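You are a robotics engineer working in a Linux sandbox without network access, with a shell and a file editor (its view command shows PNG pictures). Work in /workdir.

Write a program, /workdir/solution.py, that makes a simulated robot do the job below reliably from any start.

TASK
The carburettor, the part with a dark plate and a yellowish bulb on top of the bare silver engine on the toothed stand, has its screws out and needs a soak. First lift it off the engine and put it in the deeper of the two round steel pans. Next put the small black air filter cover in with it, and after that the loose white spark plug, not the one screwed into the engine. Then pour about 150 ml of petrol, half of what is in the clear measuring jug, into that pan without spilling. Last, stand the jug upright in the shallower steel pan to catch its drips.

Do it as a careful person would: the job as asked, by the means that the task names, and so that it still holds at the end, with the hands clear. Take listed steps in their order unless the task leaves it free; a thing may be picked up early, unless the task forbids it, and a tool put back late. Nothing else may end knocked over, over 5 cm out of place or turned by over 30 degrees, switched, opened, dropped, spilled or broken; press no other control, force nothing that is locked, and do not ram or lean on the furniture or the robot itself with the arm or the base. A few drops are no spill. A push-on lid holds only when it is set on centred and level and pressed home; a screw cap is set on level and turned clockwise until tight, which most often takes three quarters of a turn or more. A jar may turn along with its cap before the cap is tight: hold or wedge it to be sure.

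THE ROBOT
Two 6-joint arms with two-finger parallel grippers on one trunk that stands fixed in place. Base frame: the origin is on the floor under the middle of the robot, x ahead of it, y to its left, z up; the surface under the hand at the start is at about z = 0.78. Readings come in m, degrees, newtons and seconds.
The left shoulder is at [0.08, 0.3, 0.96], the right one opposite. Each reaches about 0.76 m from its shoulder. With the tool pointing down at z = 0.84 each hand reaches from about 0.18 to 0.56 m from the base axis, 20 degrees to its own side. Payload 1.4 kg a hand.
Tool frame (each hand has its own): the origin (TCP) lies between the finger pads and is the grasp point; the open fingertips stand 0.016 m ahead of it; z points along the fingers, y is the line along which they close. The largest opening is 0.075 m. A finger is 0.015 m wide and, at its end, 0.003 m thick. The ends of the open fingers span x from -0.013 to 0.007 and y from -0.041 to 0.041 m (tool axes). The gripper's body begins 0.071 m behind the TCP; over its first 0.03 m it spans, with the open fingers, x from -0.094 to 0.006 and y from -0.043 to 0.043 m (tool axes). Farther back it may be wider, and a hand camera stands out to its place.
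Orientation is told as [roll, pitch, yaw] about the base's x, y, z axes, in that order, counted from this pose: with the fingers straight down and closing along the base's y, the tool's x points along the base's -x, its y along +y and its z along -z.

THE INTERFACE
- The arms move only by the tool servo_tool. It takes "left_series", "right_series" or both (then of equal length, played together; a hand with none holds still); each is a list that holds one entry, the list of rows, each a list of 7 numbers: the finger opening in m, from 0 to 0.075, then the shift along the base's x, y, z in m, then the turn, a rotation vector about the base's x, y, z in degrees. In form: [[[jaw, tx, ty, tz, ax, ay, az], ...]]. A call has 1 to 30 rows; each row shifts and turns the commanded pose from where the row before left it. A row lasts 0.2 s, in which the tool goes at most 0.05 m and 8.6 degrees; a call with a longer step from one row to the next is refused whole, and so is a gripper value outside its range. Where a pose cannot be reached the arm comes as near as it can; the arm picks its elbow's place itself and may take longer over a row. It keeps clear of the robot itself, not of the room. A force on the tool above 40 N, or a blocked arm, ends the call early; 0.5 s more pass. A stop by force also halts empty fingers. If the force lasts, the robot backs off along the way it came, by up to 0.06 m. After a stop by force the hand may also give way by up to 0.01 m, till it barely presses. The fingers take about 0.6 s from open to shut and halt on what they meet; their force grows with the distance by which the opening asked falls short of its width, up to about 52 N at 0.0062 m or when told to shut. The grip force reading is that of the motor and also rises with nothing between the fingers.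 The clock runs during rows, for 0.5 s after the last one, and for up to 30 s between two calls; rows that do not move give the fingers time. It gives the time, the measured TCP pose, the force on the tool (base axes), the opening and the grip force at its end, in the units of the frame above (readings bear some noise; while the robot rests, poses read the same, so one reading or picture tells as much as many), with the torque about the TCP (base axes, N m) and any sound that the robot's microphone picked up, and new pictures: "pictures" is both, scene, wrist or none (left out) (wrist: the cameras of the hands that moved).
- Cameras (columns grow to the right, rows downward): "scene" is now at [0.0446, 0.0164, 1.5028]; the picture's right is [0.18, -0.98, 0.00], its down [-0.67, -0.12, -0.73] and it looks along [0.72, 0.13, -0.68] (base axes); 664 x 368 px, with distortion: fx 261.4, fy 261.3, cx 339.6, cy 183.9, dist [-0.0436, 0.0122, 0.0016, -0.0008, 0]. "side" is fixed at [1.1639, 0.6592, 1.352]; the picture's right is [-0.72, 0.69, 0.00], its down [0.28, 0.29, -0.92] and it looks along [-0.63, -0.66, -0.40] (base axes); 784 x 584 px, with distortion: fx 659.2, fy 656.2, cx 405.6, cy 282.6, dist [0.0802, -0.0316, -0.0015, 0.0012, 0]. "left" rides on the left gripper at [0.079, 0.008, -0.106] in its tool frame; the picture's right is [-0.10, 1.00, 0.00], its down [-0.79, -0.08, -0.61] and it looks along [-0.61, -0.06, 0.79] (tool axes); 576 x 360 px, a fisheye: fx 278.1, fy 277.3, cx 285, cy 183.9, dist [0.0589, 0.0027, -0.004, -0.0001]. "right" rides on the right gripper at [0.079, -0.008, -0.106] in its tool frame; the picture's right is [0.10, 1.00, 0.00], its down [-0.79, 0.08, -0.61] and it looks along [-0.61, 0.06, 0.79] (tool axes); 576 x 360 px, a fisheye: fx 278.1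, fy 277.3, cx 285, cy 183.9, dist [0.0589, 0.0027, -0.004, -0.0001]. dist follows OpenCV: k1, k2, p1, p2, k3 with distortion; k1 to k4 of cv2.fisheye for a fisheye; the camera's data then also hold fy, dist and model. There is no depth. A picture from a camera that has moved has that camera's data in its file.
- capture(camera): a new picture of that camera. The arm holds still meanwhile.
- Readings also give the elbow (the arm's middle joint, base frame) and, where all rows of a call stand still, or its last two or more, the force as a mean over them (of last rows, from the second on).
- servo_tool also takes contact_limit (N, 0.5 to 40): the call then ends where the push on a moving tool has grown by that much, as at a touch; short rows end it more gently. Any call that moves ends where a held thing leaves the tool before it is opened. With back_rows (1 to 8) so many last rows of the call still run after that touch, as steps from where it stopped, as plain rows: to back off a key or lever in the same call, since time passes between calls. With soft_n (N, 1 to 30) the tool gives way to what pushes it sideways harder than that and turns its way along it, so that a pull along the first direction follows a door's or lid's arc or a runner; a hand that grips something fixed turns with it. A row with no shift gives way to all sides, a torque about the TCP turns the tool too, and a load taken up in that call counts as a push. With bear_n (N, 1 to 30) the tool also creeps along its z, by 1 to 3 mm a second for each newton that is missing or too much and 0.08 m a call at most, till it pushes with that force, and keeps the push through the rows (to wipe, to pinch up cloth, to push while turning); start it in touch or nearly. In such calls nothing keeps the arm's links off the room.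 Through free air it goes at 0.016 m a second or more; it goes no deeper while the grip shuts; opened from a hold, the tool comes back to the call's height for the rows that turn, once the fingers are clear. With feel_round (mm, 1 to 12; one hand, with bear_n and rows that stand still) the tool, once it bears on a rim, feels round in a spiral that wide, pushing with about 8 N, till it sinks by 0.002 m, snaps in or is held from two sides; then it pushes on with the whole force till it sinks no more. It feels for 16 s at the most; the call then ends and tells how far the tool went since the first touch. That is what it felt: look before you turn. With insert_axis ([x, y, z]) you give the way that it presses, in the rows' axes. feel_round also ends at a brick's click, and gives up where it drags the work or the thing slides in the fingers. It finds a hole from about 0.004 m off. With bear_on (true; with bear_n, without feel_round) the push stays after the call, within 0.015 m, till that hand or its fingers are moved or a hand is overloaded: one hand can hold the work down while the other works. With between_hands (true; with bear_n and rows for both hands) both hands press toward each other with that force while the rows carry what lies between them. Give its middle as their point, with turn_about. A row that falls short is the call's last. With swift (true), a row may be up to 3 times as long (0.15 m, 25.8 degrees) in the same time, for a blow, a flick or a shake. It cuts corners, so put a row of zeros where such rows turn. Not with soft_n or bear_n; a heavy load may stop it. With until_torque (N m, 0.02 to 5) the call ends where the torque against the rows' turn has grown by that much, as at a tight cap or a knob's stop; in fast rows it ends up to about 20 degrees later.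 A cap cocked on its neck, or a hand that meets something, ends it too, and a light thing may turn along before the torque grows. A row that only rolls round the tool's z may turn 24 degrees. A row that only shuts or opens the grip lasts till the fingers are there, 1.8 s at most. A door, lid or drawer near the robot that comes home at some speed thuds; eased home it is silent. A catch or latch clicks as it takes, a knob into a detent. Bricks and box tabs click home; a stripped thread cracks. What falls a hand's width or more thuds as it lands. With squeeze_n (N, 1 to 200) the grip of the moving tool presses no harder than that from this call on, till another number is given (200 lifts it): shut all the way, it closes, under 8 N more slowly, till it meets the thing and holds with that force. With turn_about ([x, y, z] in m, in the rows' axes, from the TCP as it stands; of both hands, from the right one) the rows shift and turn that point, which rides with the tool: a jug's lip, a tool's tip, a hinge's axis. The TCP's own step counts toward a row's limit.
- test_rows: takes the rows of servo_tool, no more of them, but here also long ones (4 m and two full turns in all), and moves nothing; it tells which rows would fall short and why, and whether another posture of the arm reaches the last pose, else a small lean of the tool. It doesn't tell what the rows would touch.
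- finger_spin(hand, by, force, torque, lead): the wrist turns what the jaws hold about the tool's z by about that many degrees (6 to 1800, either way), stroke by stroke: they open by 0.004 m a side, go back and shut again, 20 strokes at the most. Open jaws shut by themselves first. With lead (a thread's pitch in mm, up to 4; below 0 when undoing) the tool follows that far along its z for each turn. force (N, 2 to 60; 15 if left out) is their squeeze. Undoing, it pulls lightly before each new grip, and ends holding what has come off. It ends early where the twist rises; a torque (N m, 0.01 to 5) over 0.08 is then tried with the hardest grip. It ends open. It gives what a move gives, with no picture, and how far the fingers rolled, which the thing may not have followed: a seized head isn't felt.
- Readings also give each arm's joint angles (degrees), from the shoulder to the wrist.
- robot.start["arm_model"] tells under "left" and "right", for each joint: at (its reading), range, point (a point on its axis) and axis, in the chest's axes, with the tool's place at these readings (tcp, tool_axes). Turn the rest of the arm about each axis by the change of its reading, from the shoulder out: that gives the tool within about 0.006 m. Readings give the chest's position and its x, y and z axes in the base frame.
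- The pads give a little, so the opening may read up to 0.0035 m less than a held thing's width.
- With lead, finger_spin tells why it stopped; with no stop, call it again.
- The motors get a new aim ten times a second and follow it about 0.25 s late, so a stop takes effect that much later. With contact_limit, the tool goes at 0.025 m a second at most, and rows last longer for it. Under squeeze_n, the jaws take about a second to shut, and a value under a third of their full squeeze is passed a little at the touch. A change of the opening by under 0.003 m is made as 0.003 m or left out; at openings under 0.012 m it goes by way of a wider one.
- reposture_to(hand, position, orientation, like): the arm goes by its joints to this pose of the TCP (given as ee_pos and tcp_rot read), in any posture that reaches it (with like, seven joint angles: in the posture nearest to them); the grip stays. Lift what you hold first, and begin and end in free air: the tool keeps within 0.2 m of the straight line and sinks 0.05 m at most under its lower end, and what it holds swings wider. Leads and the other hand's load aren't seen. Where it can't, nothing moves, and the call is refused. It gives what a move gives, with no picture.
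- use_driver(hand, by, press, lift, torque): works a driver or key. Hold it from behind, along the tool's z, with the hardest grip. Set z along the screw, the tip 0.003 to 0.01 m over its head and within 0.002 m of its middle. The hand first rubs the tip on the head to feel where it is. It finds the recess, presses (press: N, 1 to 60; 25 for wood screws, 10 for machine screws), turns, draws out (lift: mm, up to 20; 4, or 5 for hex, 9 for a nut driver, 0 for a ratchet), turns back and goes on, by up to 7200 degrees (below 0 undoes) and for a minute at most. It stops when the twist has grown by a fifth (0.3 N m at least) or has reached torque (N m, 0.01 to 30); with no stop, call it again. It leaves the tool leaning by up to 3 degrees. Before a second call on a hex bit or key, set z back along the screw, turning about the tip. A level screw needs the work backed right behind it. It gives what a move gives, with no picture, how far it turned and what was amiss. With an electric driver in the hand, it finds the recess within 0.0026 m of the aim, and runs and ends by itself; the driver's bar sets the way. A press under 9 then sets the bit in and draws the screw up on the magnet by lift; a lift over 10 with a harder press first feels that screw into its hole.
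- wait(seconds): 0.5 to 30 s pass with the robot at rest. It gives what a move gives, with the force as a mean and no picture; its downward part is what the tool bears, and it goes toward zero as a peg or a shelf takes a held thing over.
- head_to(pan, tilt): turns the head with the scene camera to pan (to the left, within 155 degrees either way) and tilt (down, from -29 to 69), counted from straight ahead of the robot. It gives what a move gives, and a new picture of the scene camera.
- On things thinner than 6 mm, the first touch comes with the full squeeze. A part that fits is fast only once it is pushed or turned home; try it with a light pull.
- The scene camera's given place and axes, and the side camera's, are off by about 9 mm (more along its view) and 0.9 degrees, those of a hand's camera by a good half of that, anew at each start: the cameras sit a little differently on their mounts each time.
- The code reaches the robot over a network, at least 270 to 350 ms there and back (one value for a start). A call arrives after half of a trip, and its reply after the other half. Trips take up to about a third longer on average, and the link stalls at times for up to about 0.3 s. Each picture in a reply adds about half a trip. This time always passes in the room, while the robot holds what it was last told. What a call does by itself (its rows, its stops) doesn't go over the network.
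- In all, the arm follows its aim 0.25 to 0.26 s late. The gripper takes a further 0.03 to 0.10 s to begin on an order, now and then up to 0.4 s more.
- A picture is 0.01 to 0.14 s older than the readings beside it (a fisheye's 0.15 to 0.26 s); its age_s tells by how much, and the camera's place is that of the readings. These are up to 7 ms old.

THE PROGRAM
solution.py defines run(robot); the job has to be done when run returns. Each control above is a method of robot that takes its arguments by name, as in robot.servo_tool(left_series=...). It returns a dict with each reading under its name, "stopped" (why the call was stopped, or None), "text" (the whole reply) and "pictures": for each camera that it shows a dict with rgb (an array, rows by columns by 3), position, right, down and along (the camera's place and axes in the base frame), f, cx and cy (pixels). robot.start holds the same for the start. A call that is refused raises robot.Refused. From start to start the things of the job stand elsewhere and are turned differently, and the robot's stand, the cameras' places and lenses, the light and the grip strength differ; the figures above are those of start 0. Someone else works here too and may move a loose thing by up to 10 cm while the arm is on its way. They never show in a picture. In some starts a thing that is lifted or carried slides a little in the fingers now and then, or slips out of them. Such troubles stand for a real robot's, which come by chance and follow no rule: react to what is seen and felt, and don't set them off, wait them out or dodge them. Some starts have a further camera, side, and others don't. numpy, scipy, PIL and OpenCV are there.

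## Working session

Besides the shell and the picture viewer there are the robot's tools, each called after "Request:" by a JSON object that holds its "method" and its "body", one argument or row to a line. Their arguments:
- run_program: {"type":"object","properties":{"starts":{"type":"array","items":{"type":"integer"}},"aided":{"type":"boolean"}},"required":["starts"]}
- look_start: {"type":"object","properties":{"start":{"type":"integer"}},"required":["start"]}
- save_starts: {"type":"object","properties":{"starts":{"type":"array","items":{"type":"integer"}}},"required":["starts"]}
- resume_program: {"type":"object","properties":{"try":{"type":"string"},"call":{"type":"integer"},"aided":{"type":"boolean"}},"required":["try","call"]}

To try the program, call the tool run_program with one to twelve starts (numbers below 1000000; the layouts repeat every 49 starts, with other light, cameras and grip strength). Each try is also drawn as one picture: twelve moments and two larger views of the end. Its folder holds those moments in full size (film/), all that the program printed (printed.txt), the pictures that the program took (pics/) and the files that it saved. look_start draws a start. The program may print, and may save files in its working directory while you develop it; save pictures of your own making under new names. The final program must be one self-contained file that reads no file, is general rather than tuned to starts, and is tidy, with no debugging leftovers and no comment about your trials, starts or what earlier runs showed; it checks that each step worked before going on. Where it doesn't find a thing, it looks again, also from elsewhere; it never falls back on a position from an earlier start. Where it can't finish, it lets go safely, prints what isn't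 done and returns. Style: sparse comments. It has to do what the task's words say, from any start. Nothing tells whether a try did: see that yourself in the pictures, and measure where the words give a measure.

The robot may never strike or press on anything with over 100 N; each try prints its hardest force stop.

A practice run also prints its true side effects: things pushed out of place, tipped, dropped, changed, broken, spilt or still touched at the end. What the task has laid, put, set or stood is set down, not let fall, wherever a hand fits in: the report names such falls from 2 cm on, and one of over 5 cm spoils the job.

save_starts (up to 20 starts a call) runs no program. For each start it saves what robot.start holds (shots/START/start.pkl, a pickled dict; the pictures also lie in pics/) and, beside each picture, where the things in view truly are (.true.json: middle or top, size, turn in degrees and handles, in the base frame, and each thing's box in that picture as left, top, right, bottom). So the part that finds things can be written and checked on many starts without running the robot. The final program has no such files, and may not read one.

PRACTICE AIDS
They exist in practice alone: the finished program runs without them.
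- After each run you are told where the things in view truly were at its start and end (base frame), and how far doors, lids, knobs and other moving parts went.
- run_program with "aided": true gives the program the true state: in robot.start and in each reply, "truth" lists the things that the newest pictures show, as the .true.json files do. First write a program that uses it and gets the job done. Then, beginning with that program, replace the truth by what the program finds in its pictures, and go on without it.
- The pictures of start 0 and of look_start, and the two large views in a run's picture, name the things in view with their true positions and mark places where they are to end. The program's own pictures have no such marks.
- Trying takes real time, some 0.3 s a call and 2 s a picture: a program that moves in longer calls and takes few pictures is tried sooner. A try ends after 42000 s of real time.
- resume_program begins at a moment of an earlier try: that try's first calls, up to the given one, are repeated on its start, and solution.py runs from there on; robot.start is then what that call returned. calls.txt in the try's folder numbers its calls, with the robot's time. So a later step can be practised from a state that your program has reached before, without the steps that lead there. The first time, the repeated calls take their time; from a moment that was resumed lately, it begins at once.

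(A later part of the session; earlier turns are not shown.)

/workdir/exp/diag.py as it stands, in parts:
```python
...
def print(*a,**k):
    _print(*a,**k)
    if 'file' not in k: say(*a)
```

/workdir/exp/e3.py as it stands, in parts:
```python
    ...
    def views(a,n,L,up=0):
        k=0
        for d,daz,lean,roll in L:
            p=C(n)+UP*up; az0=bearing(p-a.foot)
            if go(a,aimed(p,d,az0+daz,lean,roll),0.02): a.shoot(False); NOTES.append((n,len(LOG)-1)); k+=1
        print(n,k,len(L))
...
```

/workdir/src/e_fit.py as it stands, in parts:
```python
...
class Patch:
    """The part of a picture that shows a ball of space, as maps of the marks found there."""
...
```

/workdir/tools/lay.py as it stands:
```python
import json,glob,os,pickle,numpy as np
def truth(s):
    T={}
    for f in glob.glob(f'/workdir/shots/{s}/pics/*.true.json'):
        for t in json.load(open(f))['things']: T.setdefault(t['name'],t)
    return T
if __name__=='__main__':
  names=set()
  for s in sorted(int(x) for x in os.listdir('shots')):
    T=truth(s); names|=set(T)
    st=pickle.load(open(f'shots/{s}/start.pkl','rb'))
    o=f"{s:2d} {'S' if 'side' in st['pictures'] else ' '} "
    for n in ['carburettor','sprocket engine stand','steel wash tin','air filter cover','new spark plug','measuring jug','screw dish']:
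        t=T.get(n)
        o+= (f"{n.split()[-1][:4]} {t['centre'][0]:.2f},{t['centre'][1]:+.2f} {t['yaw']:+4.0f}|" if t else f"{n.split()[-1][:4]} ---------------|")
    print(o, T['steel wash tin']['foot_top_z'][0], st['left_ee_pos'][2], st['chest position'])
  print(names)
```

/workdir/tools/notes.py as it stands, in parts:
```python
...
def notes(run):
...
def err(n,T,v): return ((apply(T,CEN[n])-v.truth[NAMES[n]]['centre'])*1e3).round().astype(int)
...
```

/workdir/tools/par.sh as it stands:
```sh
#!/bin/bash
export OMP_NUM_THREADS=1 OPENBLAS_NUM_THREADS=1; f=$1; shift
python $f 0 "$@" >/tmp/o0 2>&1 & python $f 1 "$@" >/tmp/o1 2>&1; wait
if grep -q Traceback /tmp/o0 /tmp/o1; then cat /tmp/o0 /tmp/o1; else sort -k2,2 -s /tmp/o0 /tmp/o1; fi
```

```bash
cd /workdir && cat src/e_fit.py
```

```text
from d_plan import *
# Kinds of marks: any edge, a step in brightness, a step in yellowness, red print.
EDGE, LIGHT, WARM, RED = range(4)
BINS = 8
YELLOW = np.float32([-3.2, 7.2, -4.0])


def ring(r, z, at=(0, 0), n=32):
    a = np.linspace(0, 2 * np.pi, n + 1)
    return np.c_[at[0] + r * np.cos(a), at[1] + r * np.sin(a), np.full(n + 1, z)]


def loop(corners, z):
    return np.array([(x, y, z) for x, y in list(corners) + [corners[0]]])


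def square(half, step):
    u = np.arange(-round(half / step), round(half / step) + 1) * step
    return np.stack(np.meshgrid(u, u, [0.0]), -1).reshape(-1, 3)


def corners_of(solid):
    kind, a, b = solid[:3]
    if kind == "box":
        return np.stack(np.meshgrid(*zip(a, b)), -1).reshape(-1, 3)
    if kind == "prism":
        return np.vstack([loop(a, z) for z in b])
    if kind == "drum":
        return np.vstack([ring(a, z) for z in b])
    if kind == "wall":
        return np.vstack([ring(r + solid[3], z) for r, z in (a, b)])
    ball = np.vstack([ring(math.cos(t), math.sin(t), n=12) for t in np.linspace(-1.4, 1.4, 7)]) * solid[3]
    return np.vstack([ball + a, ball + b])


def thinned(points, cell):
    return points[np.unique(np.round(points / cell).astype(int), axis=0, return_index=True)[1]]


def facing(direction):
    z = unit(direction)
    x = unit(np.cross(z, UP if abs(z[2]) < 0.999 else (1, 0, 0)))
    return np.array([x, np.cross(z, x), z]).T


def in_sight(distance, points, eye, depth):
    rays = eye - points
    rays /= np.linalg.norm(rays, axis=1)[:, None]
    steps = np.arange(0.0, min(depth, np.linalg.norm(eye - points.mean(0)) - 0.03), 0.0035)
    return distance(points[:, None] + rays[:, None] * steps[:, None]).min(1, initial=1) > -0.001


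class Shape:
    """A thing's solids, and the marks that their outlines and its painted or creased lines leave in a picture."""

    def __init__(self, parts, lines=(), clear=False):
        self.solids = [solid for solid, _ in parts]
        self.parts = [(corners_of(solid), marks) for solid, marks in parts]
        self.lines = [(np.array(points, float), marks) for points, marks in lines]
        self.clear = clear
        points = np.vstack([p for p, _ in self.parts])
        self.hull = points[ConvexHull(points).vertices]
        self.middle = (points.min(0) + points.max(0)) / 2
        self.radius = np.linalg.norm(points - self.middle, axis=1).max()

    def distance(self, points):
        return np.min([solid_distance(solid, points) for solid in self.solids], 0)

    @functools.cache
    def skin(self, cell):
        """Points all over the surface."""
        spans = [np.arange(a, b + 0.001, 0.002) for a, b in zip(self.hull.min(0), self.hull.max(0))]
        points = np.stack(np.meshgrid(*spans), -1).reshape(-1, 3)
        return thinned(np.vstack([self.hull, points[np.abs(self.distance(points)) < 0.001]]), cell)

    def marks(self, eye, spacing):
        """Rows of point, tangent, kind and weight, as seen from the eye; all in the thing's axes."""
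        axes = facing(self.middle - eye)

        def flat(points):
            local = (points - eye) @ axes
            return local[:, :2] / local[:, 2:] * np.linalg.norm(self.middle - eye)

        curves = list(self.lines)
        for points, marks in self.parts:
            order = cv2.convexHull(flat(points).astype(np.float32) * 1000, clockwise=True, returnPoints=False)[:, 0]
            curves.append((points[np.r_[order, order[0]]], marks))
        rows = []
        for points, marks in curves:
            run = np.r_[0, np.cumsum(np.linalg.norm(np.diff(flat(points), axis=0), axis=1) + 1e-9)]
            n = max(min(len(points), 10), round(run[-1] / spacing))
            at = np.interp((np.arange(n) + 0.5) / n * run[-1], run, np.arange(len(run)))
            along = np.diff(points, axis=0)[at.astype(int)]
            spots = points[at.astype(int)] + along * (at % 1)[:, None]
            rows += [np.c_[spots, along, np.full(n, kind), np.full(n, weight * run[-1] / n)]
                     for kind, weight in marks.items()]
        rows = np.vstack(rows)
        return rows[in_sight(self.distance, rows[:, :3], eye, 0.001 if self.clear else 1.6 * self.radius)]


def edge_filters():
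    y, x = np.mgrid[-6:7, -6:7].astype(np.float32)
    for a in np.arange(BINS) * np.pi / BINS:
        along, across = x * math.cos(a) + y * math.sin(a), x * math.sin(a) - y * math.cos(a)
        kernel = across * np.exp(-along ** 2 / 12.5 - across ** 2 / 2)
        yield 2 * kernel / np.abs(kernel).sum()


def blurred(image, sigma):
    if sigma > 3:
        size = (2 * round(sigma * 1.2) + 1,) * 2
        return cv2.blur(cv2.blur(image, size), size)
    return cv2.GaussianBlur(image, (0, 0), sigma)


class Patch:
    """The part of a picture that shows a ball of space, as maps of the marks found there."""

    def __init__(self, view, centre, radius, cell=0.0007):
        self.view = view
        self.far = np.linalg.norm(centre - view.eye)
        self.axes = facing(centre - view.eye)
        wide = math.tan(math.asin(min(radius / self.far, 0.8)))
        self.f = min(1.2 * view.f[0], self.far / cell, 170 / wide)
        self.half = int(wide * self.f) + 6
        u = np.arange(-self.half, self.half + 1) / self.f
        px = view.project(np.dstack(np.meshgrid(u, u) + (np.ones((len(u),) * 2),)) @ self.axes.T + view.eye)
        self.valid = view.inside(px) * sample(view.clear(), px, cv2.INTER_NEAREST).astype(np.float32)
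        rgb = blurred(view.rgb, 0.5 * view.f[0] / self.f) if self.f < 0.8 * view.f[0] else view.rgb
        self.rgb = sample(rgb, px, cv2.INTER_CUBIC)
        self.log = np.log(self.rgb + np.float32(14))
        self.grey = self.log.mean(2)
        edges = np.abs([cv2.filter2D(self.grey, -1, kernel) for kernel in edge_filters()]) * self.valid
        strongest = edges.max(0)
        edges *= (edges / (strongest + 1e-6)) ** 2
        self.edges = np.tanh(edges / (0.02 + 1.5 * blurred(strongest, 3)))
        self.cache = {}

    def maps(self, kind, slack):
        if (kind, slack) in self.cache:
            return self.cache[kind, slack]
        r = slack * self.f / self.far
        if kind in (LIGHT, WARM):
            sigma = max(0.8 * r, 1.0)
            level = blurred(self.grey / 0.4 if kind == LIGHT else self.log @ YELLOW, sigma)
            gy, gx = np.float32(2.5 * sigma) * np.array(np.gradient(level))
            maps = [np.tanh(gx * math.sin(a) - gy * math.cos(a)) for a in np.arange(BINS) * np.pi / BINS]
        else:
            maps = self.edges
            if kind == RED:
                size = 2 * round(0.003 * self.f / self.far) + 3
                red = cv2.morphologyEx(blurred(self.log[..., 0] - self.log[..., 1], 1.0), cv2.MORPH_TOPHAT,
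                                       np.ones((size, size)))
                maps = [np.tanh((red / 0.08) ** 2) * self.valid]
            disc = cv2.getStructuringElement(cv2.MORPH_ELLIPSE, (2 * round(0.5 * r) + 1,) * 2)
            maps = [blurred(cv2.dilate(m, disc), max(0.45 * r, 0.6)) for m in maps]
            maps = [1.6 * (m - blurred(m, 2 * r + 4)) for m in maps]
        self.cache[kind, slack] = np.vstack([m * self.valid for m in maps])
        return self.cache[kind, slack]

    def scorer(self, shape, T, slack, blocked=None):
        """A function that rates poses near T by the marks found, and the share of the marks in view."""
        rows = shape.marks(apply(inv(T), self.view.eye), max(shape.radius / 20, slack * shape.radius / 0.05))
        if not len(rows):
            return lambda poses: np.zeros(len(poses)), 0.0
        rows[:, 7] /= np.abs(rows[:, 7]).sum()
        if blocked is not None:
            rows[:, 7] *= in_sight(blocked, apply(T, rows[:, :3]), self.view.eye, 0.3)
        local = (apply(T, rows[:, :3]) - self.view.eye) @ self.axes
        along = rows[:, 3:6] @ T[:3, :3].T @ self.axes
        along = along[:, :2] * local[:, 2:] - local[:, :2] * along[:, 2:]
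        way = np.round(np.arctan2(along[:, 1], along[:, 0]) / np.pi * BINS).astype(int) % (2 * BINS)
        kinds, size = rows[:, 6].astype(int), 2 * self.half + 1
        weights = np.float32(rows[:, 7] * np.where((way >= BINS) & np.isin(kinds, (LIGHT, WARM)), -1, 1))
        offsets = np.float32((way % BINS) * size * (kinds != RED))
        points = np.float32(np.c_[rows[:, :3], np.ones(len(rows))].T)
        camera = np.array([[self.f, 0, self.half], [0, self.f, self.half], [0, 0, 1]]) @ inv(
            pose(self.axes, self.view.eye))[:3]

        def rate(poses):
            cameras = np.float32(camera @ poses).reshape(-1, 4)
            total = 0
            for kind in set(kinds):
                some = kinds == kind
                x, y, z = (cameras @ points[:, some]).reshape(len(poses), 3, -1).transpose(1, 0, 2)
                z = np.maximum(z, 0.01)
                total += cv2.remap(self.maps(kind, slack), x / z, np.clip(y / z, 0, size - 1) + offsets[some],
                                   cv2.INTER_LINEAR) @ weights[some]
            return total

        seen = sample(self.valid, local[:, :2] / local[:, 2:] * self.f + self.half)
        return rate, float(seen @ np.abs(weights))


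def patches_of(views, centre, radius, cell=0.0007):
    return [Patch(v, centre, radius, cell) for v in views
            if v.inside(v.project(centre), -20) and unit(centre - v.eye) @ v.pose[:3, 2] > 0.4]


def search(shape, views, poses, shifts, slack, keep=1):
    """Tries every pose at every shift, or at its own shifts. Gives the best few that differ, with their scores."""
    centre = apply(poses[0], shape.middle)
    patches = patches_of(views, centre, shape.radius + np.linalg.norm(shifts, axis=-1).max() + 0.01, slack / 3)
    found = []
    for T, own in zip(poses if patches else (), np.broadcast_to(shifts, (len(poses),) + shifts.shape[-2:])):
        tries = np.tile(T, (len(own), 1, 1))
        tries[:, :3, 3] += own
        scores = np.mean([p.scorer(shape, T, slack)[0](tries) for p in patches], 0)
        found.append((scores.max(), tries[scores.argmax()]))
    return distinct(found, keep)


def distinct(found, keep, far=0.015, angle=35):
    best = []
    for score, T in sorted(found, key=lambda f: -f[0]):
        if len(best) < keep and all(np.greater(gap(T, other), (far, angle)).any() for _, other in best):
            best.append((score, T))
    return best


def moved(T, pivot, x):
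    """The pose after each row's turn (a rotation vector about the pivot) and shift."""
    R = Rotation.from_rotvec(x[:, :3]).as_matrix()
    out = np.tile(T, (len(x), 1, 1))
    out[:, :3, :3], out[:, :3, 3] = R @ T[:3, :3], R @ (T[:3, 3] - pivot) + pivot + x[:, 3:6]
    return out


def climb(rater, spread, rounds=3):
    """The best score and parameters, from coarse to fine. rater(x, slack) gives a score for rows near x."""
    rng, n = np.random.default_rng(0), len(spread)
    mean, cov = np.zeros(n), np.eye(n) / 3
    for slack in (0.005, 0.0025, 0.001):
        rate = rater(mean * spread, slack)
        cov = 3 * cov + 0.003 * np.eye(n)
        for count in [500] + [200] * rounds:
            z = mean + rng.normal(size=(count, n)) @ np.linalg.cholesky(cov).T
            scores = rate(z * spread)
            elite = z[np.argsort(0.003 * (z ** 2).sum(1) - scores)[:20]]
            mean, cov = elite.mean(0), 0.8 * np.cov(elite.T) + 0.2 * cov
    return float(scores.max()), mean * spread


def fit(shape, views, T, shift, turn, pivot=None, blocked=None, floor=None):
    """Moves a pose by about the given shifts (m) and turns (degrees) to where the marks agree best."""
    spread = np.r_[np.radians(np.ones(3) * turn), np.ones(3) * shift]
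    centre = apply(T, shape.middle)
    patches = patches_of(views, centre, shape.radius + 2.5 * spread[3:].max() + 0.012)
    if not patches:
        return 0.0, T

    def poses(x):
        out = moved(T, centre if pivot is None else pivot, np.atleast_2d(x))
        if floor is not None:
            out[:, 2, 3] = np.maximum(out[:, 2, 3], floor - (out[:, 2, :3] @ shape.hull.T).min(1))
        return out

    def rater(near, slack):
        rates, seen = zip(*[p.scorer(shape, poses(near)[0], slack, blocked) for p in patches])
        return lambda x: sum(rate(poses(x)) for rate in rates) / max(sum(seen), 0.4 * len(seen))

    score, best = climb(rater, spread)
    return score, poses(best)[0]


class Tint:
    """Where pictures show small round spots of one hue (logarithms of red over green and of green over blue)."""

    SIZES = 2.0 ** np.arange(0.5, 4)

    def __init__(self, views, radius, hue):
        self.views, self.radius, self.maps = views, radius, []
        for view in views:
            hues = -np.diff(np.log(blurred(view.rgb + np.float32(14), 0.8)), axis=2)
            alike = np.exp(-(((hues - np.median(hues, (0, 1)) - hue) / (0.11, 0.19)) ** 2).sum(2)) * view.clear()
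            self.maps.append(np.array([blurred(alike, 0.4 * r) - blurred(alike, 1.8 * r) for r in self.SIZES]).clip(0))

    def votes(self, points):
        votes = []
        for view, maps in zip(self.views, self.maps):
            size = self.radius * view.f[0] / np.linalg.norm(points - view.eye, axis=1)
            index = [np.interp(size, self.SIZES, range(len(maps))), *view.project(points).T[::-1]]
            votes.append(ndimage.map_coordinates(maps, index, order=1))
        return np.array(votes)

    def places(self, possible):
        """The places on which two or more pictures agree, with their scores."""
        found = []
        for view, maps in zip(self.views, self.maps):
            best = maps.max(0)
            for ray in view.rays(np.argwhere((best == cv2.dilate(best, np.ones((15, 15)))) & (best > 0.25))[:, ::-1]):
                points = view.eye + np.arange(0.1, 1.0, 0.002)[:, None] * ray
                scores = np.sort(self.votes(points), 0)[:-1].sum(0) * possible(points)
                found.append((scores.max(), pose(p=points[scores.argmax()])))
        return [(score, T[:3, 3]) for score, T in distinct(found, 4) if score > 0.1]
```

```bash
cd /workdir && ls runs/034_start416/pics | head; ls runs/034_start416/pics | wc -l; cat tools/logio.py; cat tools/data.py | head -40; du -sh runs; df -h . | tail -1; ls runs
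```

```text
000_left.json
000_left.png
000_right.json
000_right.png
000_scene.json
000_scene.png
000_side.json
000_side.png
004_scene.json
004_scene.png
564
import pickle,os,cv2
def load(run):
    d=f'/workdir/runs/{run}/'; log=pickle.load(open(d+'log.pkl','rb')); B=[]; i=0
    while os.path.exists(d+f'img{i}.pkl'): B+=pickle.load(open(d+f'img{i}.pkl','rb')); i+=1
    for p,b in zip([p for n,k,o in log for p in (o.get('pictures') or {}).values()],B): p['rgb']=cv2.imdecode(b,1)
    return log
import logio,copy
from tcal import *
from f_things import *
from shapes import crop,draw,circle,loadrun
NAMES={'carb':'carburettor','cover':'air filter cover','plug':'new spark plug','tin':'steel wash tin','dish':'screw dish','jug':'measuring jug'}
View.balls=()
SHAPES={n:k.shape for n,k in KINDS.items()}
RUNS=[f'016_start{s}' for s in(0,6,8,10,11,12,13,14,15,16,18,30)]
def TP(v,n):
    t=v.truth[NAMES[n]]; T=pose(rot_z(t['yaw']),t['centre'][:2]+[t['foot_top_z'][0]])
    return T@pose(p=[-0.0155,0,0]) if n=='jug' else T
def data(run):
    f=f'/workdir/runs/{run}/views.pkl'
    if os.path.exists(f):
        c,S=pickle.load(open(f,'rb')); log=logio.load(run)
        for v in S: v.rgb=list(log[v.i][2]['pictures'].values())[0]['rgb']
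        return c,S
    log,c=setup(run); notes={i:n for n,i in pickle.load(open(f'/workdir/runs/{run}/notes.pkl','rb'))}
    S=[];T={}; last=None
    for i,(n,k,o) in enumerate(log):
        for t in o.get('truth') or []: T[t['name']]=t
        if 'left_ee_pos' in o: last=o
        if i==0 or not o.get('pictures'): continue
        h=list(o['pictures'])[0]
        if h in SIDES: v=mkshot(dict(last,pictures=o['pictures']),h); v.name=notes.get(i,'shot')
        else: v=View(o['pictures'][h]); v.name='head'
        v.truth=dict(T); v.fresh=[t['name'] for t in o.get('truth') or []]; v.i=i; v.now={k:x for k,x in last.items() if k.startswith(('left_','right_','time'))}; S.append(v)
        if v.name=='survey': c.shots[h].append(v)
    c.overview=next(v for v in S if v.name=='head'); c.solve()
    for v in S:
        if v.name=='head': c.place(v)
        elif v.name!='survey': c.link(v,0.002,0.012); v.good=c.refine(v)
    c.maps={}; keep=[v.rgb for v in S]
    for v in S: v.rgb=None
    pickle.dump((c,S),open(f,'wb'))
    for v,k in zip(S,keep): v.rgb=k
    return c,S
def bgr(v,g=0.75,flip=True):
    im=(255*(v.rgb[...,::-1]/255)**g).astype(np.uint8)
    return (im[::-1,::-1] if flip and v.fisheye else im).copy()
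7.8G	runs
/dev/vda        252G  9.8G   72G  13% /
003_start0
004_start0
004_start27
005_start0
006_start1
006_start30
006_start9
007_start30
008_start30
009_start9
010_start1
010_start2
010_start3
011_start2
012_start2
013_start3
013_start4
013_start5
013_start6
013_start7
013_start8
014_start2
015_start2
016_start0
016_start10
016_start11
016_start12
016_start13
016_start14
016_start15
016_start16
016_start18
016_start30
016_start6
016_start8
017_start2
017_start5
017_start9
018_start18
018_start19
018_start20
018_start21
018_start24
018_start26
018_start28
018_start29
019_start0
019_start17
019_start18
019_start19
019_start20
019_start23
019_start25
019_start26
019_start28
019_start35
020_start50
020_start52
020_start53
020_start56
020_start57
020_start60
020_start73
020_start76
020_start80
020_start81
021_start100
021_start103
021_start104
021_start107
021_start108
021_start110
021_start111
021_start112
021_start113
021_start114
023_start104
023_start108
023_start111
023_start112
023_start113
023_start114
023_start115
023_start116
023_start119
023_start127
024_start197
024_start226
024_start227
024_start228
024_start229
024_start230
024_start232
024_start233
024_start234
024_start235
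025_start228
025_start248
025_start249
025_start252
025_start253
025_start256
025_start266
025_start269
025_start272
025_start274
026_start294
026_start296
026_start299
026_start303
026_start306
026_start313
026_start314
026_start317
026_start319
026_start320
027_start40
027_start41
027_start42
027_start43
027_start44
027_start45
027_start46
027_start47
027_start48
028_start43
030_start347
030_start349
030_start353
030_start358
030_start360
030_start361
030_start371
030_start378
030_start386
030_start390
031_start392
031_start393
031_start394
031_start395
031_start397
031_start399
031_start400
031_start401
031_start403
031_start404
033_start403
033_start405
033_start406
033_start407
033_start408
034_start409
034_start410
034_start411
034_start412
034_start413
034_start415
034_start416
034_start417
034_start418
034_start419
```

```bash
cd /workdir && ls tools; cat > /tmp/a.py <<'EOF'
import sys; sys.path.insert(0,'/workdir/tools')
from notes import *
run=sys.argv[1]
c,NS=notes(run)
ims=[]
for N in NS:
    if N.what=='identify' and N.name=='carb' and N.before:
        v=N.views[0]
        tr=[v for v in N.views if hasattr(v,'truth') and 'carburettor' in v.truth]
        e=err('carb',N.out[1],tr[0]) if tr else None
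        print(v.i,len(N.views),round(N.out[0],2),e)
        if e is not None and np.abs(e).max()<25 and len(ims)<16:
            for v in N.views:
                ctr=np.array(tr[0].truth['carburettor']['centre'])
                p=Patch(v,ctr,0.09,0.0004)
                ims.append(cv2.resize(p.rgb[...,::-1].astype(np.uint8),(300,300),interpolation=cv2.INTER_CUBIC))
        if len(ims)>=16: break
while len(ims)%4: ims.append(ims[0]*0)
cv2.imwrite('/workdir/v/m.png',np.vstack([np.hstack(ims[i:i+4]) for i in range(0,len(ims),4)]))
EOF
python /tmp/a.py 034_start416
```

```text
anyw.py
build.py
cal2.py
data.py
dev.py
ends.py
f1.py
f2.py
fake.py
fitmodel.py
fuzz.py
fz.sh
g1.py
g2.py
gload.py
grips.py
gset.py
gtest.py
h1.py
hd.py
hv.py
idstat.py
inh.py
inh2.py
jugstat.py
lay.py
learn.py
logio.py
ls.py
mkexp.sh
mkmap.py
mont.py
notes.py
p1.py
p2.py
p3.py
p4.py
p5.py
p6.py
par.sh
pmont.py
prep.py
pure.py
s1.py
s2.py
s3.py
s4.py
s5.py
s6.py
shapes.py
sim.py
sub.py
tball.py
tcal.py
tik.py
tips.py
tips2.py
tipset.py
tiptest.py
tops.py
tr.py
trstat.py
unused.py
wet.py
wristcal.py
107 4 0.06 [101 378 155]
116 4 0.23 [-5 17 13]
125 4 0.1 [0 1 0]
131 4 0.02 [25 72 29]
139 2 -0.0 [39 32 23]
144 4 -0.06 [-40 -92  60]
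153 4 0.31 [-3  9  3]
162 4 0.1 [1 2 0]
```

View /workdir/v/m.png

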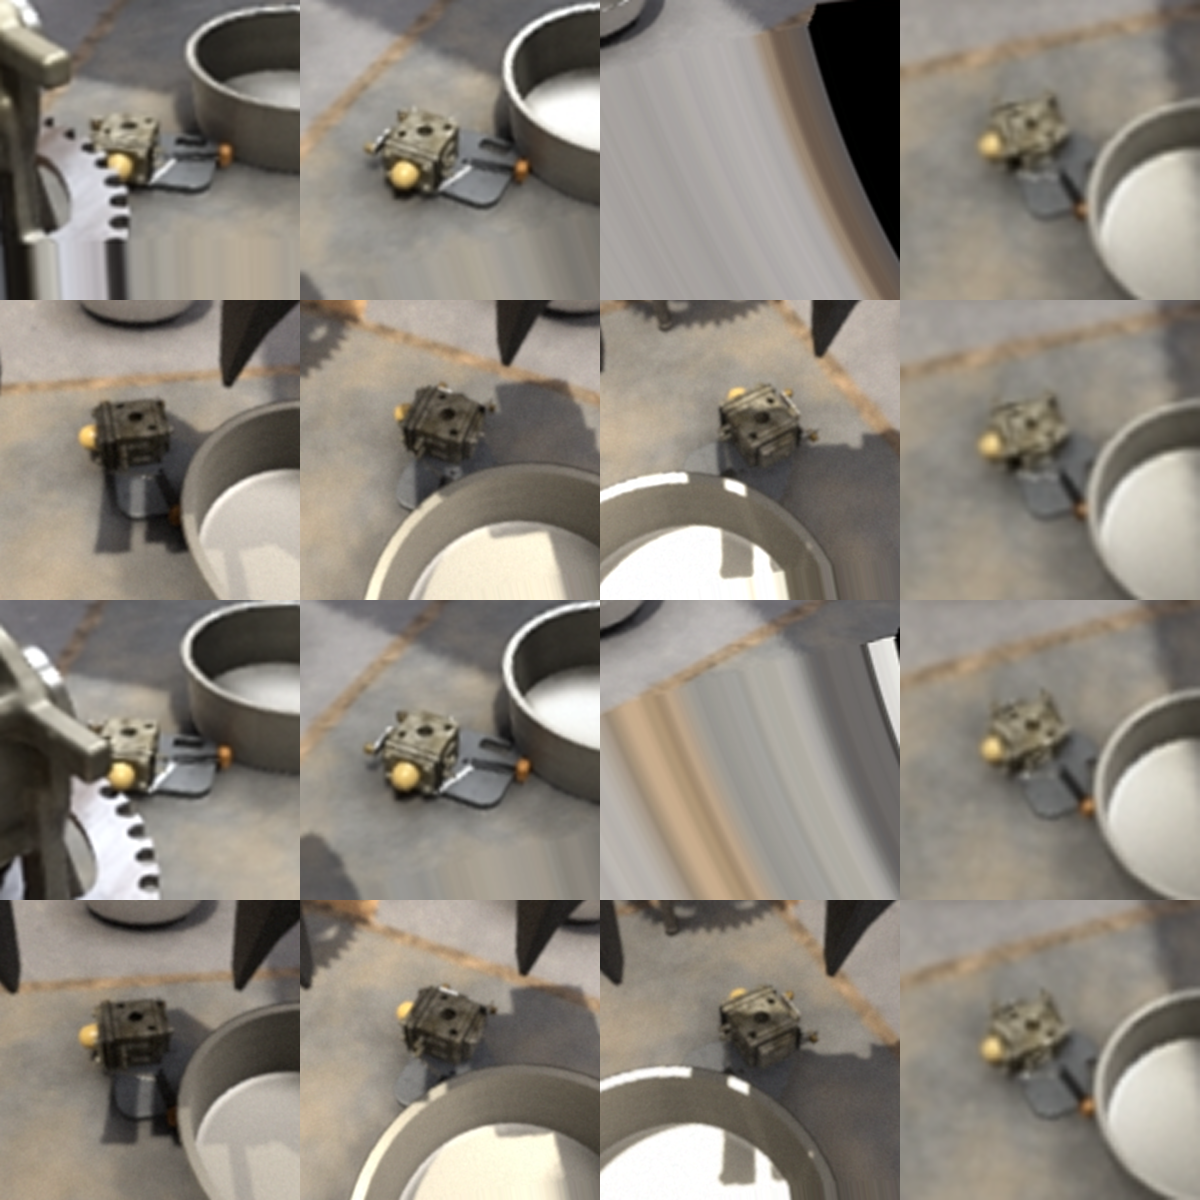

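```bash
cd /workdir && cat tools/dev.py | head -150; cat tools/idstat.py; cat tools/anyw.py | head -40
```

```text
import sys,os,pickle,json,glob
sys.path.insert(0,'/workdir/src'); sys.path.insert(0,'/workdir/tools')
from a_geom import *
from mont import mont
from lay import truth
np.set_printoptions(precision=4,suppress=True,linewidth=170)
Z=0.78
X0,X1,Y0,Y1=0.33,1.75,-1.3,0.95     # room frame = base frame of start 0
def room_offset(T):
    c=T['sprocket engine stand']['centre'] if 'sprocket engine stand' in T else None
    return np.array([round((0.557-c[0])/0.05)*0.05,round((0.165-c[1])/0.05)*0.05,0])
def grid(res):
    xs=np.arange(X1,X0,-res); ys=np.arange(Y1,Y0,-res)
    return np.stack(list(np.meshgrid(xs,ys,indexing='ij'))+[np.full((len(xs),len(ys)),Z)],-1)
def ortho(v,G,off=0,mask=None):
    P=G-off
    px=v.project(P).astype(np.float32)
    im=cv2.remap(v.rgb,px[...,0],px[...,1],cv2.INTER_CUBIC)
    loc=(P-v.eye)@v.pose[:3,:3]
    ok=v.inside(px)&(loc[...,2]>0.3*np.linalg.norm(loc,axis=-1))
    if mask is not None: ok&=cv2.remap(mask.astype(np.uint8),px[...,0],px[...,1],cv2.INTER_NEAREST)>0
    return im,ok
def feat(im,ok,s0=1.0,s1=5):
    L=np.log(im.astype(np.float32)+12); w=ok.astype(np.float32)
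    F=np.dstack([L.mean(2),1.5*(L[...,0]-L[...,2])])
    b=lambda a,s: cv2.GaussianBlur(a*w[...,None],(0,0),s)/np.maximum(cv2.GaussianBlur(w,(0,0),s),1e-3)[...,None]
    D=(b(F,s0)-b(F,s1))*w[...,None]
    e=np.sqrt(cv2.GaussianBlur((D**2).sum(2),(0,0),s1))+0.01
    return (D/e[...,None]).astype(np.float32)
def match(F,ok,M,mok,half,search,step,thr=0.45):
    out=[]
    H,W=ok.shape; m=half+search
    for i in range(m,H-m,step):
        for j in range(m,W-m,step):
            if not(ok[i,j] and mok[i,j]) or ok[i-half:i+half+1,j-half:j+half+1].mean()<0.85: continue
            r=cv2.matchTemplate(M[i-m:i+m+1,j-m:j+m+1],F[i-half:i+half+1,j-half:j+half+1],cv2.TM_CCORR_NORMED)
            _,mx,_,(b,a)=cv2.minMaxLoc(r)
            if mx<thr or not(0<a<2*search and 0<b<2*search): continue
            da=(r[a-1,b]-r[a+1,b])/(2*(r[a-1,b]+r[a+1,b]-2*mx)-1e-9); db=(r[a,b-1]-r[a,b+1])/(2*(r[a,b-1]+r[a,b+1]-2*mx)-1e-9)
            out.append((i,j,i+a-search+da,j+b-search+db,mx))
    return np.array(out).reshape(-1,5)
def fitpose(v,P,px,scales=(12,5,2,1,0.6)):
    T0=v.pose.copy(); x=np.zeros(6)
    mk=lambda x: pose(rot(x[:3])@T0[:3,:3],T0[:3,3]+x[3:])
    for sc in scales:
        x=optimize.least_squares(lambda x:(v.project(P,mk(x))-px).ravel(),x,loss='cauchy',f_scale=sc,x_scale=0.01,max_nfev=25).x
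    v.pose=mk(x); e=np.linalg.norm(v.project(P)-px,axis=1)
    return e
def align(v,G,res,M,mok,off,mask=None,half=14,search=12,step=14,thr=0.45,scales=(12,5,2,1,0.6)):
    im,ok=ortho(v,G,off,mask); m=match(feat(im,ok),ok,M,mok,half,search,step,thr)
    if len(m)<10: return np.array([99.])
    w=lambda i,j: np.stack([X1-i*res,Y1-j*res,np.full(len(i),Z)],-1)-off
    return fitpose(v,w(m[:,2],m[:,3]),v.project(w(m[:,0],m[:,1])),scales)
import glob,re,sys,collections
import numpy as np
S=collections.defaultdict(list)
for no in sys.argv[1:]:
  for f in sorted(glob.glob(f'/workdir/runs/{no}_start*/diag.txt')):
    handled=set()
    for l in open(f):
        m=re.search(r'(in_hand|dropping) (\w+)',l)
        if m: handled.add(m.group(2))
        m=re.search(r'identify (\w+) (\d) (\S+) err (\S+) yaw (\S+)',l)
        if m:
            e=np.linalg.norm([float(x) for x in m.group(4).split(',')]); n=m.group(1)
            S[n,n in handled and n!='jug',e<20].append((float(m.group(3)),re.search(r'(\d+)_start(\d+)',f).group(2)))
for k in sorted(S):
    v=sorted(S[k]); print(k[0],'handled' if k[1] else 'fresh','TRUE' if k[2] else 'false',len(v),'median',v[len(v)//2][0],' '.join(f'{a}({b})' for a,b in (v[:6] if k[2] else v[-6:])))
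"""can a part be picked up and berthed from random places/rests? par.sh tools/anyw.py"""
import sys; sys.path[:0]=['/workdir/tools','/workdir/src']
from sim import *
import collections
half=int(sys.argv[1]); rng=np.random.default_rng(half); cnt=collections.Counter()
for k in [int(x) for x in sorted(os.listdir('/workdir/shots'),key=int)][half::2]:
    R=Robot(k); stub(R); job=Job(R); sc=job.scene
    for n in KINDS: sc.note(n,R.P[n])
    sc.edge=R.P['carb'][0,3]-0.222
    tin=R.P['tin'][:3,3]
    for name in PARTS:
        sc.before[name]=None; src=R.P[name][:3,3]; kind=KINDS[name]
        for rep in range(3):
            for _ in range(200):
                g=src+rng.random()*(tin-src)+rng.normal(0,0.05,3); g[2]=BENCH
                r=rng.choice([0,0,len(kind.rests)-1,rng.integers(len(kind.rests))])
                T=pose(rot_z(rng.uniform(0,360)),g)@kind.rests[r]
                if g[0]>sc.edge+0.01 and sc.distance(apply(T,kind.shape.skin(0.007)),(name,'bench','trunk')).min()>0.002 and np.hypot(*(g-tin)[:2])>0.08: break
            sc.note(name,T); t=time.time()
            near=job.nearer_arm(sc.middle(name)); far=[a for a in job.rig.arms if a is not near][0]
            ok=job.pinch_for(near,name) is not None
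            ok2=ok or job.pinch_for(far,name) is not None
            cnt[name,ok,ok2]+=1
            if not ok: print('s',k,name,'rest',r,f'tilt {math.degrees(math.acos(T[2,2])):.0f}',g[:2].round(2),'yaw',round(bearing(T[:3,0])),'other',ok2,'gap',round(1e3*sc.distance(apply(T,kind.shape.skin(0.007)),(name,'bench','trunk')).min()),'engine',np.hypot(*(g-sc.where('engine')[:3,3])[:2]).round(2),'foot',np.hypot(*(g-near.foot)[:2]).round(2),flush=True)
        sc.note(name,shifted(pose(rot_z(190),tin),UP*(0.005 if name=='carb' else 0.042)))
print('z z',sorted(cnt.items()))
```

```bash
cd /workdir && cat runs/034_start411/diag.txt | cut -c1-170 | head -32; echo; cat runs/034_start419/diag.txt | cut -c1-170; echo; cat runs/034_start415/diag.txt | cut -c1-170
```

```text
[-1] {'only': 'carb', 'carb': 18}
[46] identify jug 3 0.27 err -0,-3,1 yaw -1 tilt 1/0 guess err -1,-0,0 yaw -1 tilt 0/0 2s
[56] identify tin 3 0.50 err 0,0,0 yaw 0 tilt 0/0 guess err 0,1,-1 yaw 0 tilt 0/0 1s
[66] identify carb 3 0.41 err -3,1,1 yaw 1 tilt 0/0 guess err -1,1,1 yaw -3 tilt 0/0 2s
[71] track carb False was err -3,1,1 yaw 1 tilt 0/0 now err 2,1,-0 yaw 0 tilt 1/0 1s
[75] track carb False was err 2,1,-0 yaw 0 tilt 1/0 now err 2,-2,-1 yaw -1 tilt 1/0 1s
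[87] in_hand carb was err 2,-0,-2 yaw -2 tilt 2/2 now err 2,-1,-0 yaw -2 tilt 2/2 w 0.0589 0s
[88] dropping carb [0.463 0.1   1.087]
[89] Trouble: DEV DROP
[103] identify tin 3 0.48 err 0,-0,-0 yaw 0 tilt 0/0 guess err -3,2,-1 yaw 0 tilt 0/0 1s
[114] identify carb 3 -0.03 err 109,166,-0 yaw -44 tilt 137/105 guess err -24,-148,11 yaw 150 tilt 90/105 35s
[124] identify carb 3 -0.02 err 115,171,-3 yaw -47 tilt 141/105 guess err -20,-148,11 yaw 150 tilt 90/105 32s
[130] identify carb 3 0.04 err 79,237,5 yaw 21 tilt 98/105 guess err -74,-4,38 yaw -161 tilt 89/105 34s
[138] identify carb 3 -0.00 err 61,248,214 yaw -120 tilt 179/105 guess err 14,264,221 yaw 20 tilt 0/105 16s
[148] identify carb 3 -0.02 err 40,-126,-6 yaw 22 tilt 82/105 guess err 5,-153,-3 yaw -20 tilt 82/105 31s
[156] identify carb 3 0.00 err 120,263,138 yaw 134 tilt 103/105 guess err 104,260,125 yaw -113 tilt 89/105 15s
[163] identify carb 3 0.02 err 119,216,216 yaw 43 tilt 36/105 guess err 34,239,221 yaw 122 tilt 180/105 16s
[172] identify carb 3 0.02 err 66,230,211 yaw -103 tilt 169/105 guess err 34,229,221 yaw 122 tilt 180/105 16s
[175] identify carb 1 0.03 err -79,-16,7 yaw 51 tilt 149/105 guess err 241,276,-22 yaw 26 tilt 180/105 8s
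[183] identify carb 3 0.01 err 42,-104,-7 yaw 56 tilt 82/105 guess err 26,-139,-7 yaw 4 tilt 82/105 28s
[183] Trouble: the carburettor is nowhere to be seen
[196] identify tin 3 0.48 err -0,-0,-0 yaw 0 tilt 0/0 guess err -3,2,-1 yaw 0 tilt 0/0 1s
[207] identify carb 3 -0.03 err 120,175,3 yaw -34 tilt 134/105 guess err -20,-148,11 yaw 150 tilt 90/105 32s
[217] identify carb 3 0.04 err 119,183,-17 yaw -62 tilt 161/105 guess err -20,-148,11 yaw 150 tilt 90/105 32s
[223] identify carb 3 0.12 err -0,-3,-5 yaw -6 tilt 104/105 guess err -18,2,6 yaw 145 tilt 102/105 28s
[230] identify carb 2 0.05 err 305,432,2 yaw -2 tilt 41/105 guess err 281,413,6 yaw 169 tilt 102/105 8s
[240] identify carb 3 -0.03 err 36,-128,5 yaw 59 tilt 82/105 guess err -16,-153,6 yaw -23 tilt 102/105 30s
[248] identify carb 3 0.02 err 373,776,-6 yaw -106 tilt 149/105 guess err 56,305,239 yaw -17 tilt 50/105 18s
[254] identify carb 2 0.01 err 121,720,-3 yaw 151 tilt 38/105 guess err 203,376,-11 yaw 95 tilt 55/105 7s
[263] identify carb 3 0.04 err 118,403,114 yaw 109 tilt 31/105 guess err 34,229,221 yaw 122 tilt 180/105 16s
[266] identify carb 1 -0.04 err 243,295,-1 yaw -64 tilt 62/105 guess err 239,278,-22 yaw 26 tilt 180/105 8s
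[274] identify carb 3 -0.02 err 123,181,-4 yaw -39 tilt 142/105 guess err -18,-146,11 yaw 150 tilt 90/105 32s

[-1] {'only': 'carb', 'carb': 20}
[47] identify jug 3 0.06 err 86,111,1 yaw -55 tilt 0/0 guess err 65,122,0 yaw 125 tilt 0/0 2s
[57] identify jug 3 0.05 err 125,122,1 yaw -73 tilt 0/0 guess err 65,122,0 yaw 125 tilt 0/0 2s
[63] identify jug 3 0.34 err 2,-2,1 yaw -0 tilt 0/0 guess err 17,-17,0 yaw -91 tilt 0/0 2s
[74] identify tin 3 0.48 err 1,-0,-0 yaw 0 tilt 0/0 guess err -1,0,-1 yaw 0 tilt 0/0 1s
[85] identify carb 3 0.36 err -5,-2,2 yaw 2 tilt 1/0 guess err -2,2,1 yaw -3 tilt 0/0 2s
[91] track carb False was err -5,-2,2 yaw 2 tilt 1/0 now err -2,-2,0 yaw 1 tilt 1/0 1s
[98] track carb False was err -2,-2,0 yaw 1 tilt 1/0 now err -0,-6,-0 yaw -1 tilt 1/0 1s
[115] in_hand carb was err -0,-4,0 yaw -0 tilt 3/2 now err -0,-5,1 yaw -1 tilt 2/2 w 0.0589 0s
[116] dropping carb [0.492 0.097 1.081]
[117] Trouble: DEV DROP
[131] identify tin 3 0.49 err 1,-0,-0 yaw 0 tilt 0/0 guess err -0,-1,-1 yaw 0 tilt 0/0 1s
[142] identify carb 3 0.09 err -33,19,9 yaw 74 tilt 164/180 guess err 15,-171,16 yaw 166 tilt 82/180 34s
[152] identify carb 3 0.08 err -33,19,10 yaw 74 tilt 163/180 guess err 15,-171,16 yaw 166 tilt 82/180 31s
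[161] identify carb 3 0.22 err -3,-3,3 yaw 4 tilt 175/180 guess err -2,-6,1 yaw -4 tilt 180/180 28s
[171] identify carb 3 0.05 err -32,-33,34 yaw -64 tilt 123/180 guess err -80,-44,19 yaw 49 tilt 89/180 33s
[180] track carb False was err -3,-3,3 yaw 4 tilt 175/180 now err -7,-4,2 yaw 3 tilt 175/180 1s
[184] track carb False was err -7,-4,2 yaw 3 tilt 175/180 now err -7,-4,2 yaw 3 tilt 175/180 1s
[193] in_hand carb was err -5,0,5 yaw 2 tilt 169/177 now err -2,0,1 yaw 7 tilt 170/177 w 0.0507 0s
[199] in_hand carb was err 2,6,1 yaw 7 tilt 179/171 now err 1,7,-0 yaw 4 tilt 176/171 w 0.0503 0s
[199] track tin True was err 1,39,-0 yaw 0 tilt 0/0 now err 0,1,0 yaw 0 tilt 0/0 1s
[205] in_hand carb was err 4,5,1 yaw 4 tilt 180/168 now err 1,2,-1 yaw 1 tilt 171/168 w 0.0503 0s
[205] track tin False was err 0,1,0 yaw 0 tilt 0/0 now err 2,-1,2 yaw 0 tilt 0/0 2s
[210] in_hand carb was err -3,2,-1 yaw 1 tilt 180/177 now err -6,-3,-3 yaw 2 tilt 178/177 w 0.0503 1s
[210] track tin False was err 2,-1,2 yaw 0 tilt 0/0 now err 0,-0,1 yaw 0 tilt 1/0 1s
[217] in_hand carb was err -5,-3,-3 yaw 2 tilt 179/178 now err -5,-4,-3 yaw 2 tilt 180/178 w 0.0503 0s
[217] track tin False was err 0,-0,1 yaw 0 tilt 1/0 now err 1,-1,0 yaw 0 tilt 1/0 1s
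[222] release carb [-15.   5.  28.]
[227] after carb 2 0.21 was err -5,-0,7 yaw 3 tilt 180/180 now err -1,2,-1 yaw -1 tilt 175/180
[228] identify carb 2 0.21 err -3,1,0 yaw 1 tilt 173/180 guess err -5,-0,7 yaw 3 tilt 180/180 24s
[228] Done; poured about 0 of 0 ml.
[231] cpu 300 real 1303

[-1] {'only': 'carb', 'carb': 16}
[46] identify jug 3 0.39 err -2,-3,1 yaw -1 tilt 0/0 guess err -4,-2,0 yaw -5 tilt 0/0 2s
[56] identify tin 3 0.52 err 1,0,1 yaw 0 tilt 1/0 guess err 0,0,-1 yaw 0 tilt 0/0 1s
[66] identify carb 3 0.39 err -6,2,0 yaw 1 tilt 1/0 guess err -1,-0,1 yaw -3 tilt 0/0 2s
[71] track carb False was err -6,2,0 yaw 1 tilt 1/0 now err -2,0,-2 yaw 1 tilt 1/0 1s
[75] track carb False was err -2,0,-2 yaw 1 tilt 1/0 now err 0,-4,-2 yaw -1 tilt 1/0 1s
[85] in_hand carb was err 0,-3,-2 yaw -2 tilt 3/2 now err 1,-3,-0 yaw -2 tilt 2/2 w 0.0589 0s
[86] dropping carb [0.446 0.121 1.104]
[87] Trouble: DEV DROP
[101] identify tin 3 0.49 err 0,-0,1 yaw 0 tilt 0/0 guess err 1,0,-1 yaw 0 tilt 0/0 1s
[112] identify carb 3 0.40 err 1,1,0 yaw 1 tilt 0/0 guess err 1,-0,0 yaw -3 tilt 0/0 15s
[121] track carb False was err 1,1,0 yaw 1 tilt 0/0 now err 3,2,-0 yaw 2 tilt 0/0 1s
[125] track carb False was err 3,2,-0 yaw 2 tilt 0/0 now err 2,2,0 yaw 1 tilt 0/0 1s
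[136] in_hand carb was err 12,5,-1 yaw -3 tilt 4/3 now err 4,3,1 yaw 1 tilt 2/3 w 0.0591 0s
[142] in_hand carb was err -6,3,2 yaw 1 tilt 1/2 now err -6,2,2 yaw 1 tilt 1/2 w 0.0591 1s
[142] track tin False was err 0,-0,1 yaw 0 tilt 0/0 now err -2,-1,1 yaw 0 tilt 0/0 2s
[148] release carb [-11.  10.  25.]
[153] after carb 2 0.37 was err -6,2,4 yaw 1 tilt 0/0 now err -3,2,-1 yaw 2 tilt 3/0
[163] identify tin 3 0.49 err 0,-1,-1 yaw 0 tilt 0/0 guess err 1,0,-1 yaw 0 tilt 0/0 1s
[170] track tin False was err 0,-1,-1 yaw 0 tilt 0/0 now err -1,-1,0 yaw 0 tilt 0/0 2s
[174] track tin False was err -1,-1,0 yaw 0 tilt 0/0 now err -0,-1,0 yaw 0 tilt 0/0 2s
[188] release tin [-0. -1. 27.]
[199] identify tin 3 0.47 err 0,-1,-0 yaw 0 tilt 1/0 guess err 1,0,-1 yaw 0 tilt 0/0 1s
[199] Done; poured about 0 of 0 ml.
[201] cpu 121 real 867
```

```bash
cd /workdir && cat > /tmp/b.py <<'EOF'
import sys; sys.path.insert(0,'/workdir/tools')
from notes import *
c,NS=notes('034_start411')
N=[N for N in NS if N.what=='identify' and N.name=='carb' and N.before][2]
print(N.views[0].truth['carburettor']); print(N.views[0].truth['steel wash tin']); print(N.views[0].__dict__.keys()); print(N.views[-1].__dict__.keys())
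ims=[]
for N in [N for N in NS if N.what=='identify' and N.name=='carb' and N.before]:
    if N.views[0].i in (110,126,219,144):
        ctr=np.array(N.views[-1].truth['carburettor']['centre'])
        for v in N.views:
            p=Patch(v,ctr,0.09,0.0004)
            ims.append(cv2.resize(p.rgb[...,::-1].astype(np.uint8),(300,300),interpolation=cv2.INTER_CUBIC))
while len(ims)%4: ims.append(ims[0]*0)
cv2.imwrite('/workdir/v/m.png',np.vstack([np.hstack(ims[i:i+4]) for i in range(0,len(ims),4)]))
EOF
python /tmp/b.py; cat tools/build.py; for f in runs/*/diag.txt; do n=$(awk '/dropping carb|left the|slipped|Trouble/{d=1} d&&/identify carb/{c++} END{print c+0}' $f); [ $n -gt 0 ] && [ -f $(dirname $f)/notes.pkl ] && [ -f $(dirname $f)/img0.pkl ] && echo -n "$(basename $(dirname $f)):$n "; done
```

```text
{'name': 'carburettor', 'centre': [0.416, -0.1, 0.821], 'size': [0.069, 0.089, 0.037], 'yaw': 28.0, 'tilt': 105, 'foot_top_z': [0.771, 0.87]}
{'name': 'steel wash tin', 'centre': [0.403, -0.206, 0.809], 'size': [0.166, 0.162, 0.059], 'yaw': -79.0, 'tilt': 0, 'foot_top_z': [0.78, 0.839]}
dict_keys(['h', 'w', 'pose', 'told', 'f', 'c', 'dist', 'fisheye', 'i', 'truth', 'side', 'q', 'read', 'opening', 'own', 'hidden', 'tool', 'rgb', 'links', 'name', 'mask'])
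dict_keys(['h', 'w', 'pose', 'told', 'f', 'c', 'dist', 'fisheye', 'mask', 'i', 'truth', 'rgb', 'links', 'name'])
import sys,re,glob
def body(f):
    return ''.join(l for l in open(f) if not re.match(r'from [a-z]_\w+ import \*',l)).strip('\n')
parts=[body(f) for f in sorted(glob.glob('/workdir/src/[a-z]_*.py'))]
if len(sys.argv)>1:
    parts.append(body('/workdir/exp/wrap.py'))
    parts+=[body(f'/workdir/exp/{n}.py') for n in sys.argv[1:] if n!='log']
open('/workdir/solution.py','w').write('\n\n\n'.join(parts)+'\n')
018_start19:14 018_start20:9 018_start24:1 018_start26:14 018_start28:6 019_start19:56 019_start20:1 019_start26:2 020_start50:44 020_start52:1 020_start53:2 020_start56:8 020_start57:3 020_start60:18 020_start73:1 023_start116:21 023_start119:58 023_start127:1 024_start228:5 025_start249:57 025_start269:16 034_start409:4 034_start410:55 034_start411:48 034_start412:1 034_start413:1 034_start415:1 034_start416:76 034_start417:2 034_start418:1 034_start419:5 
```

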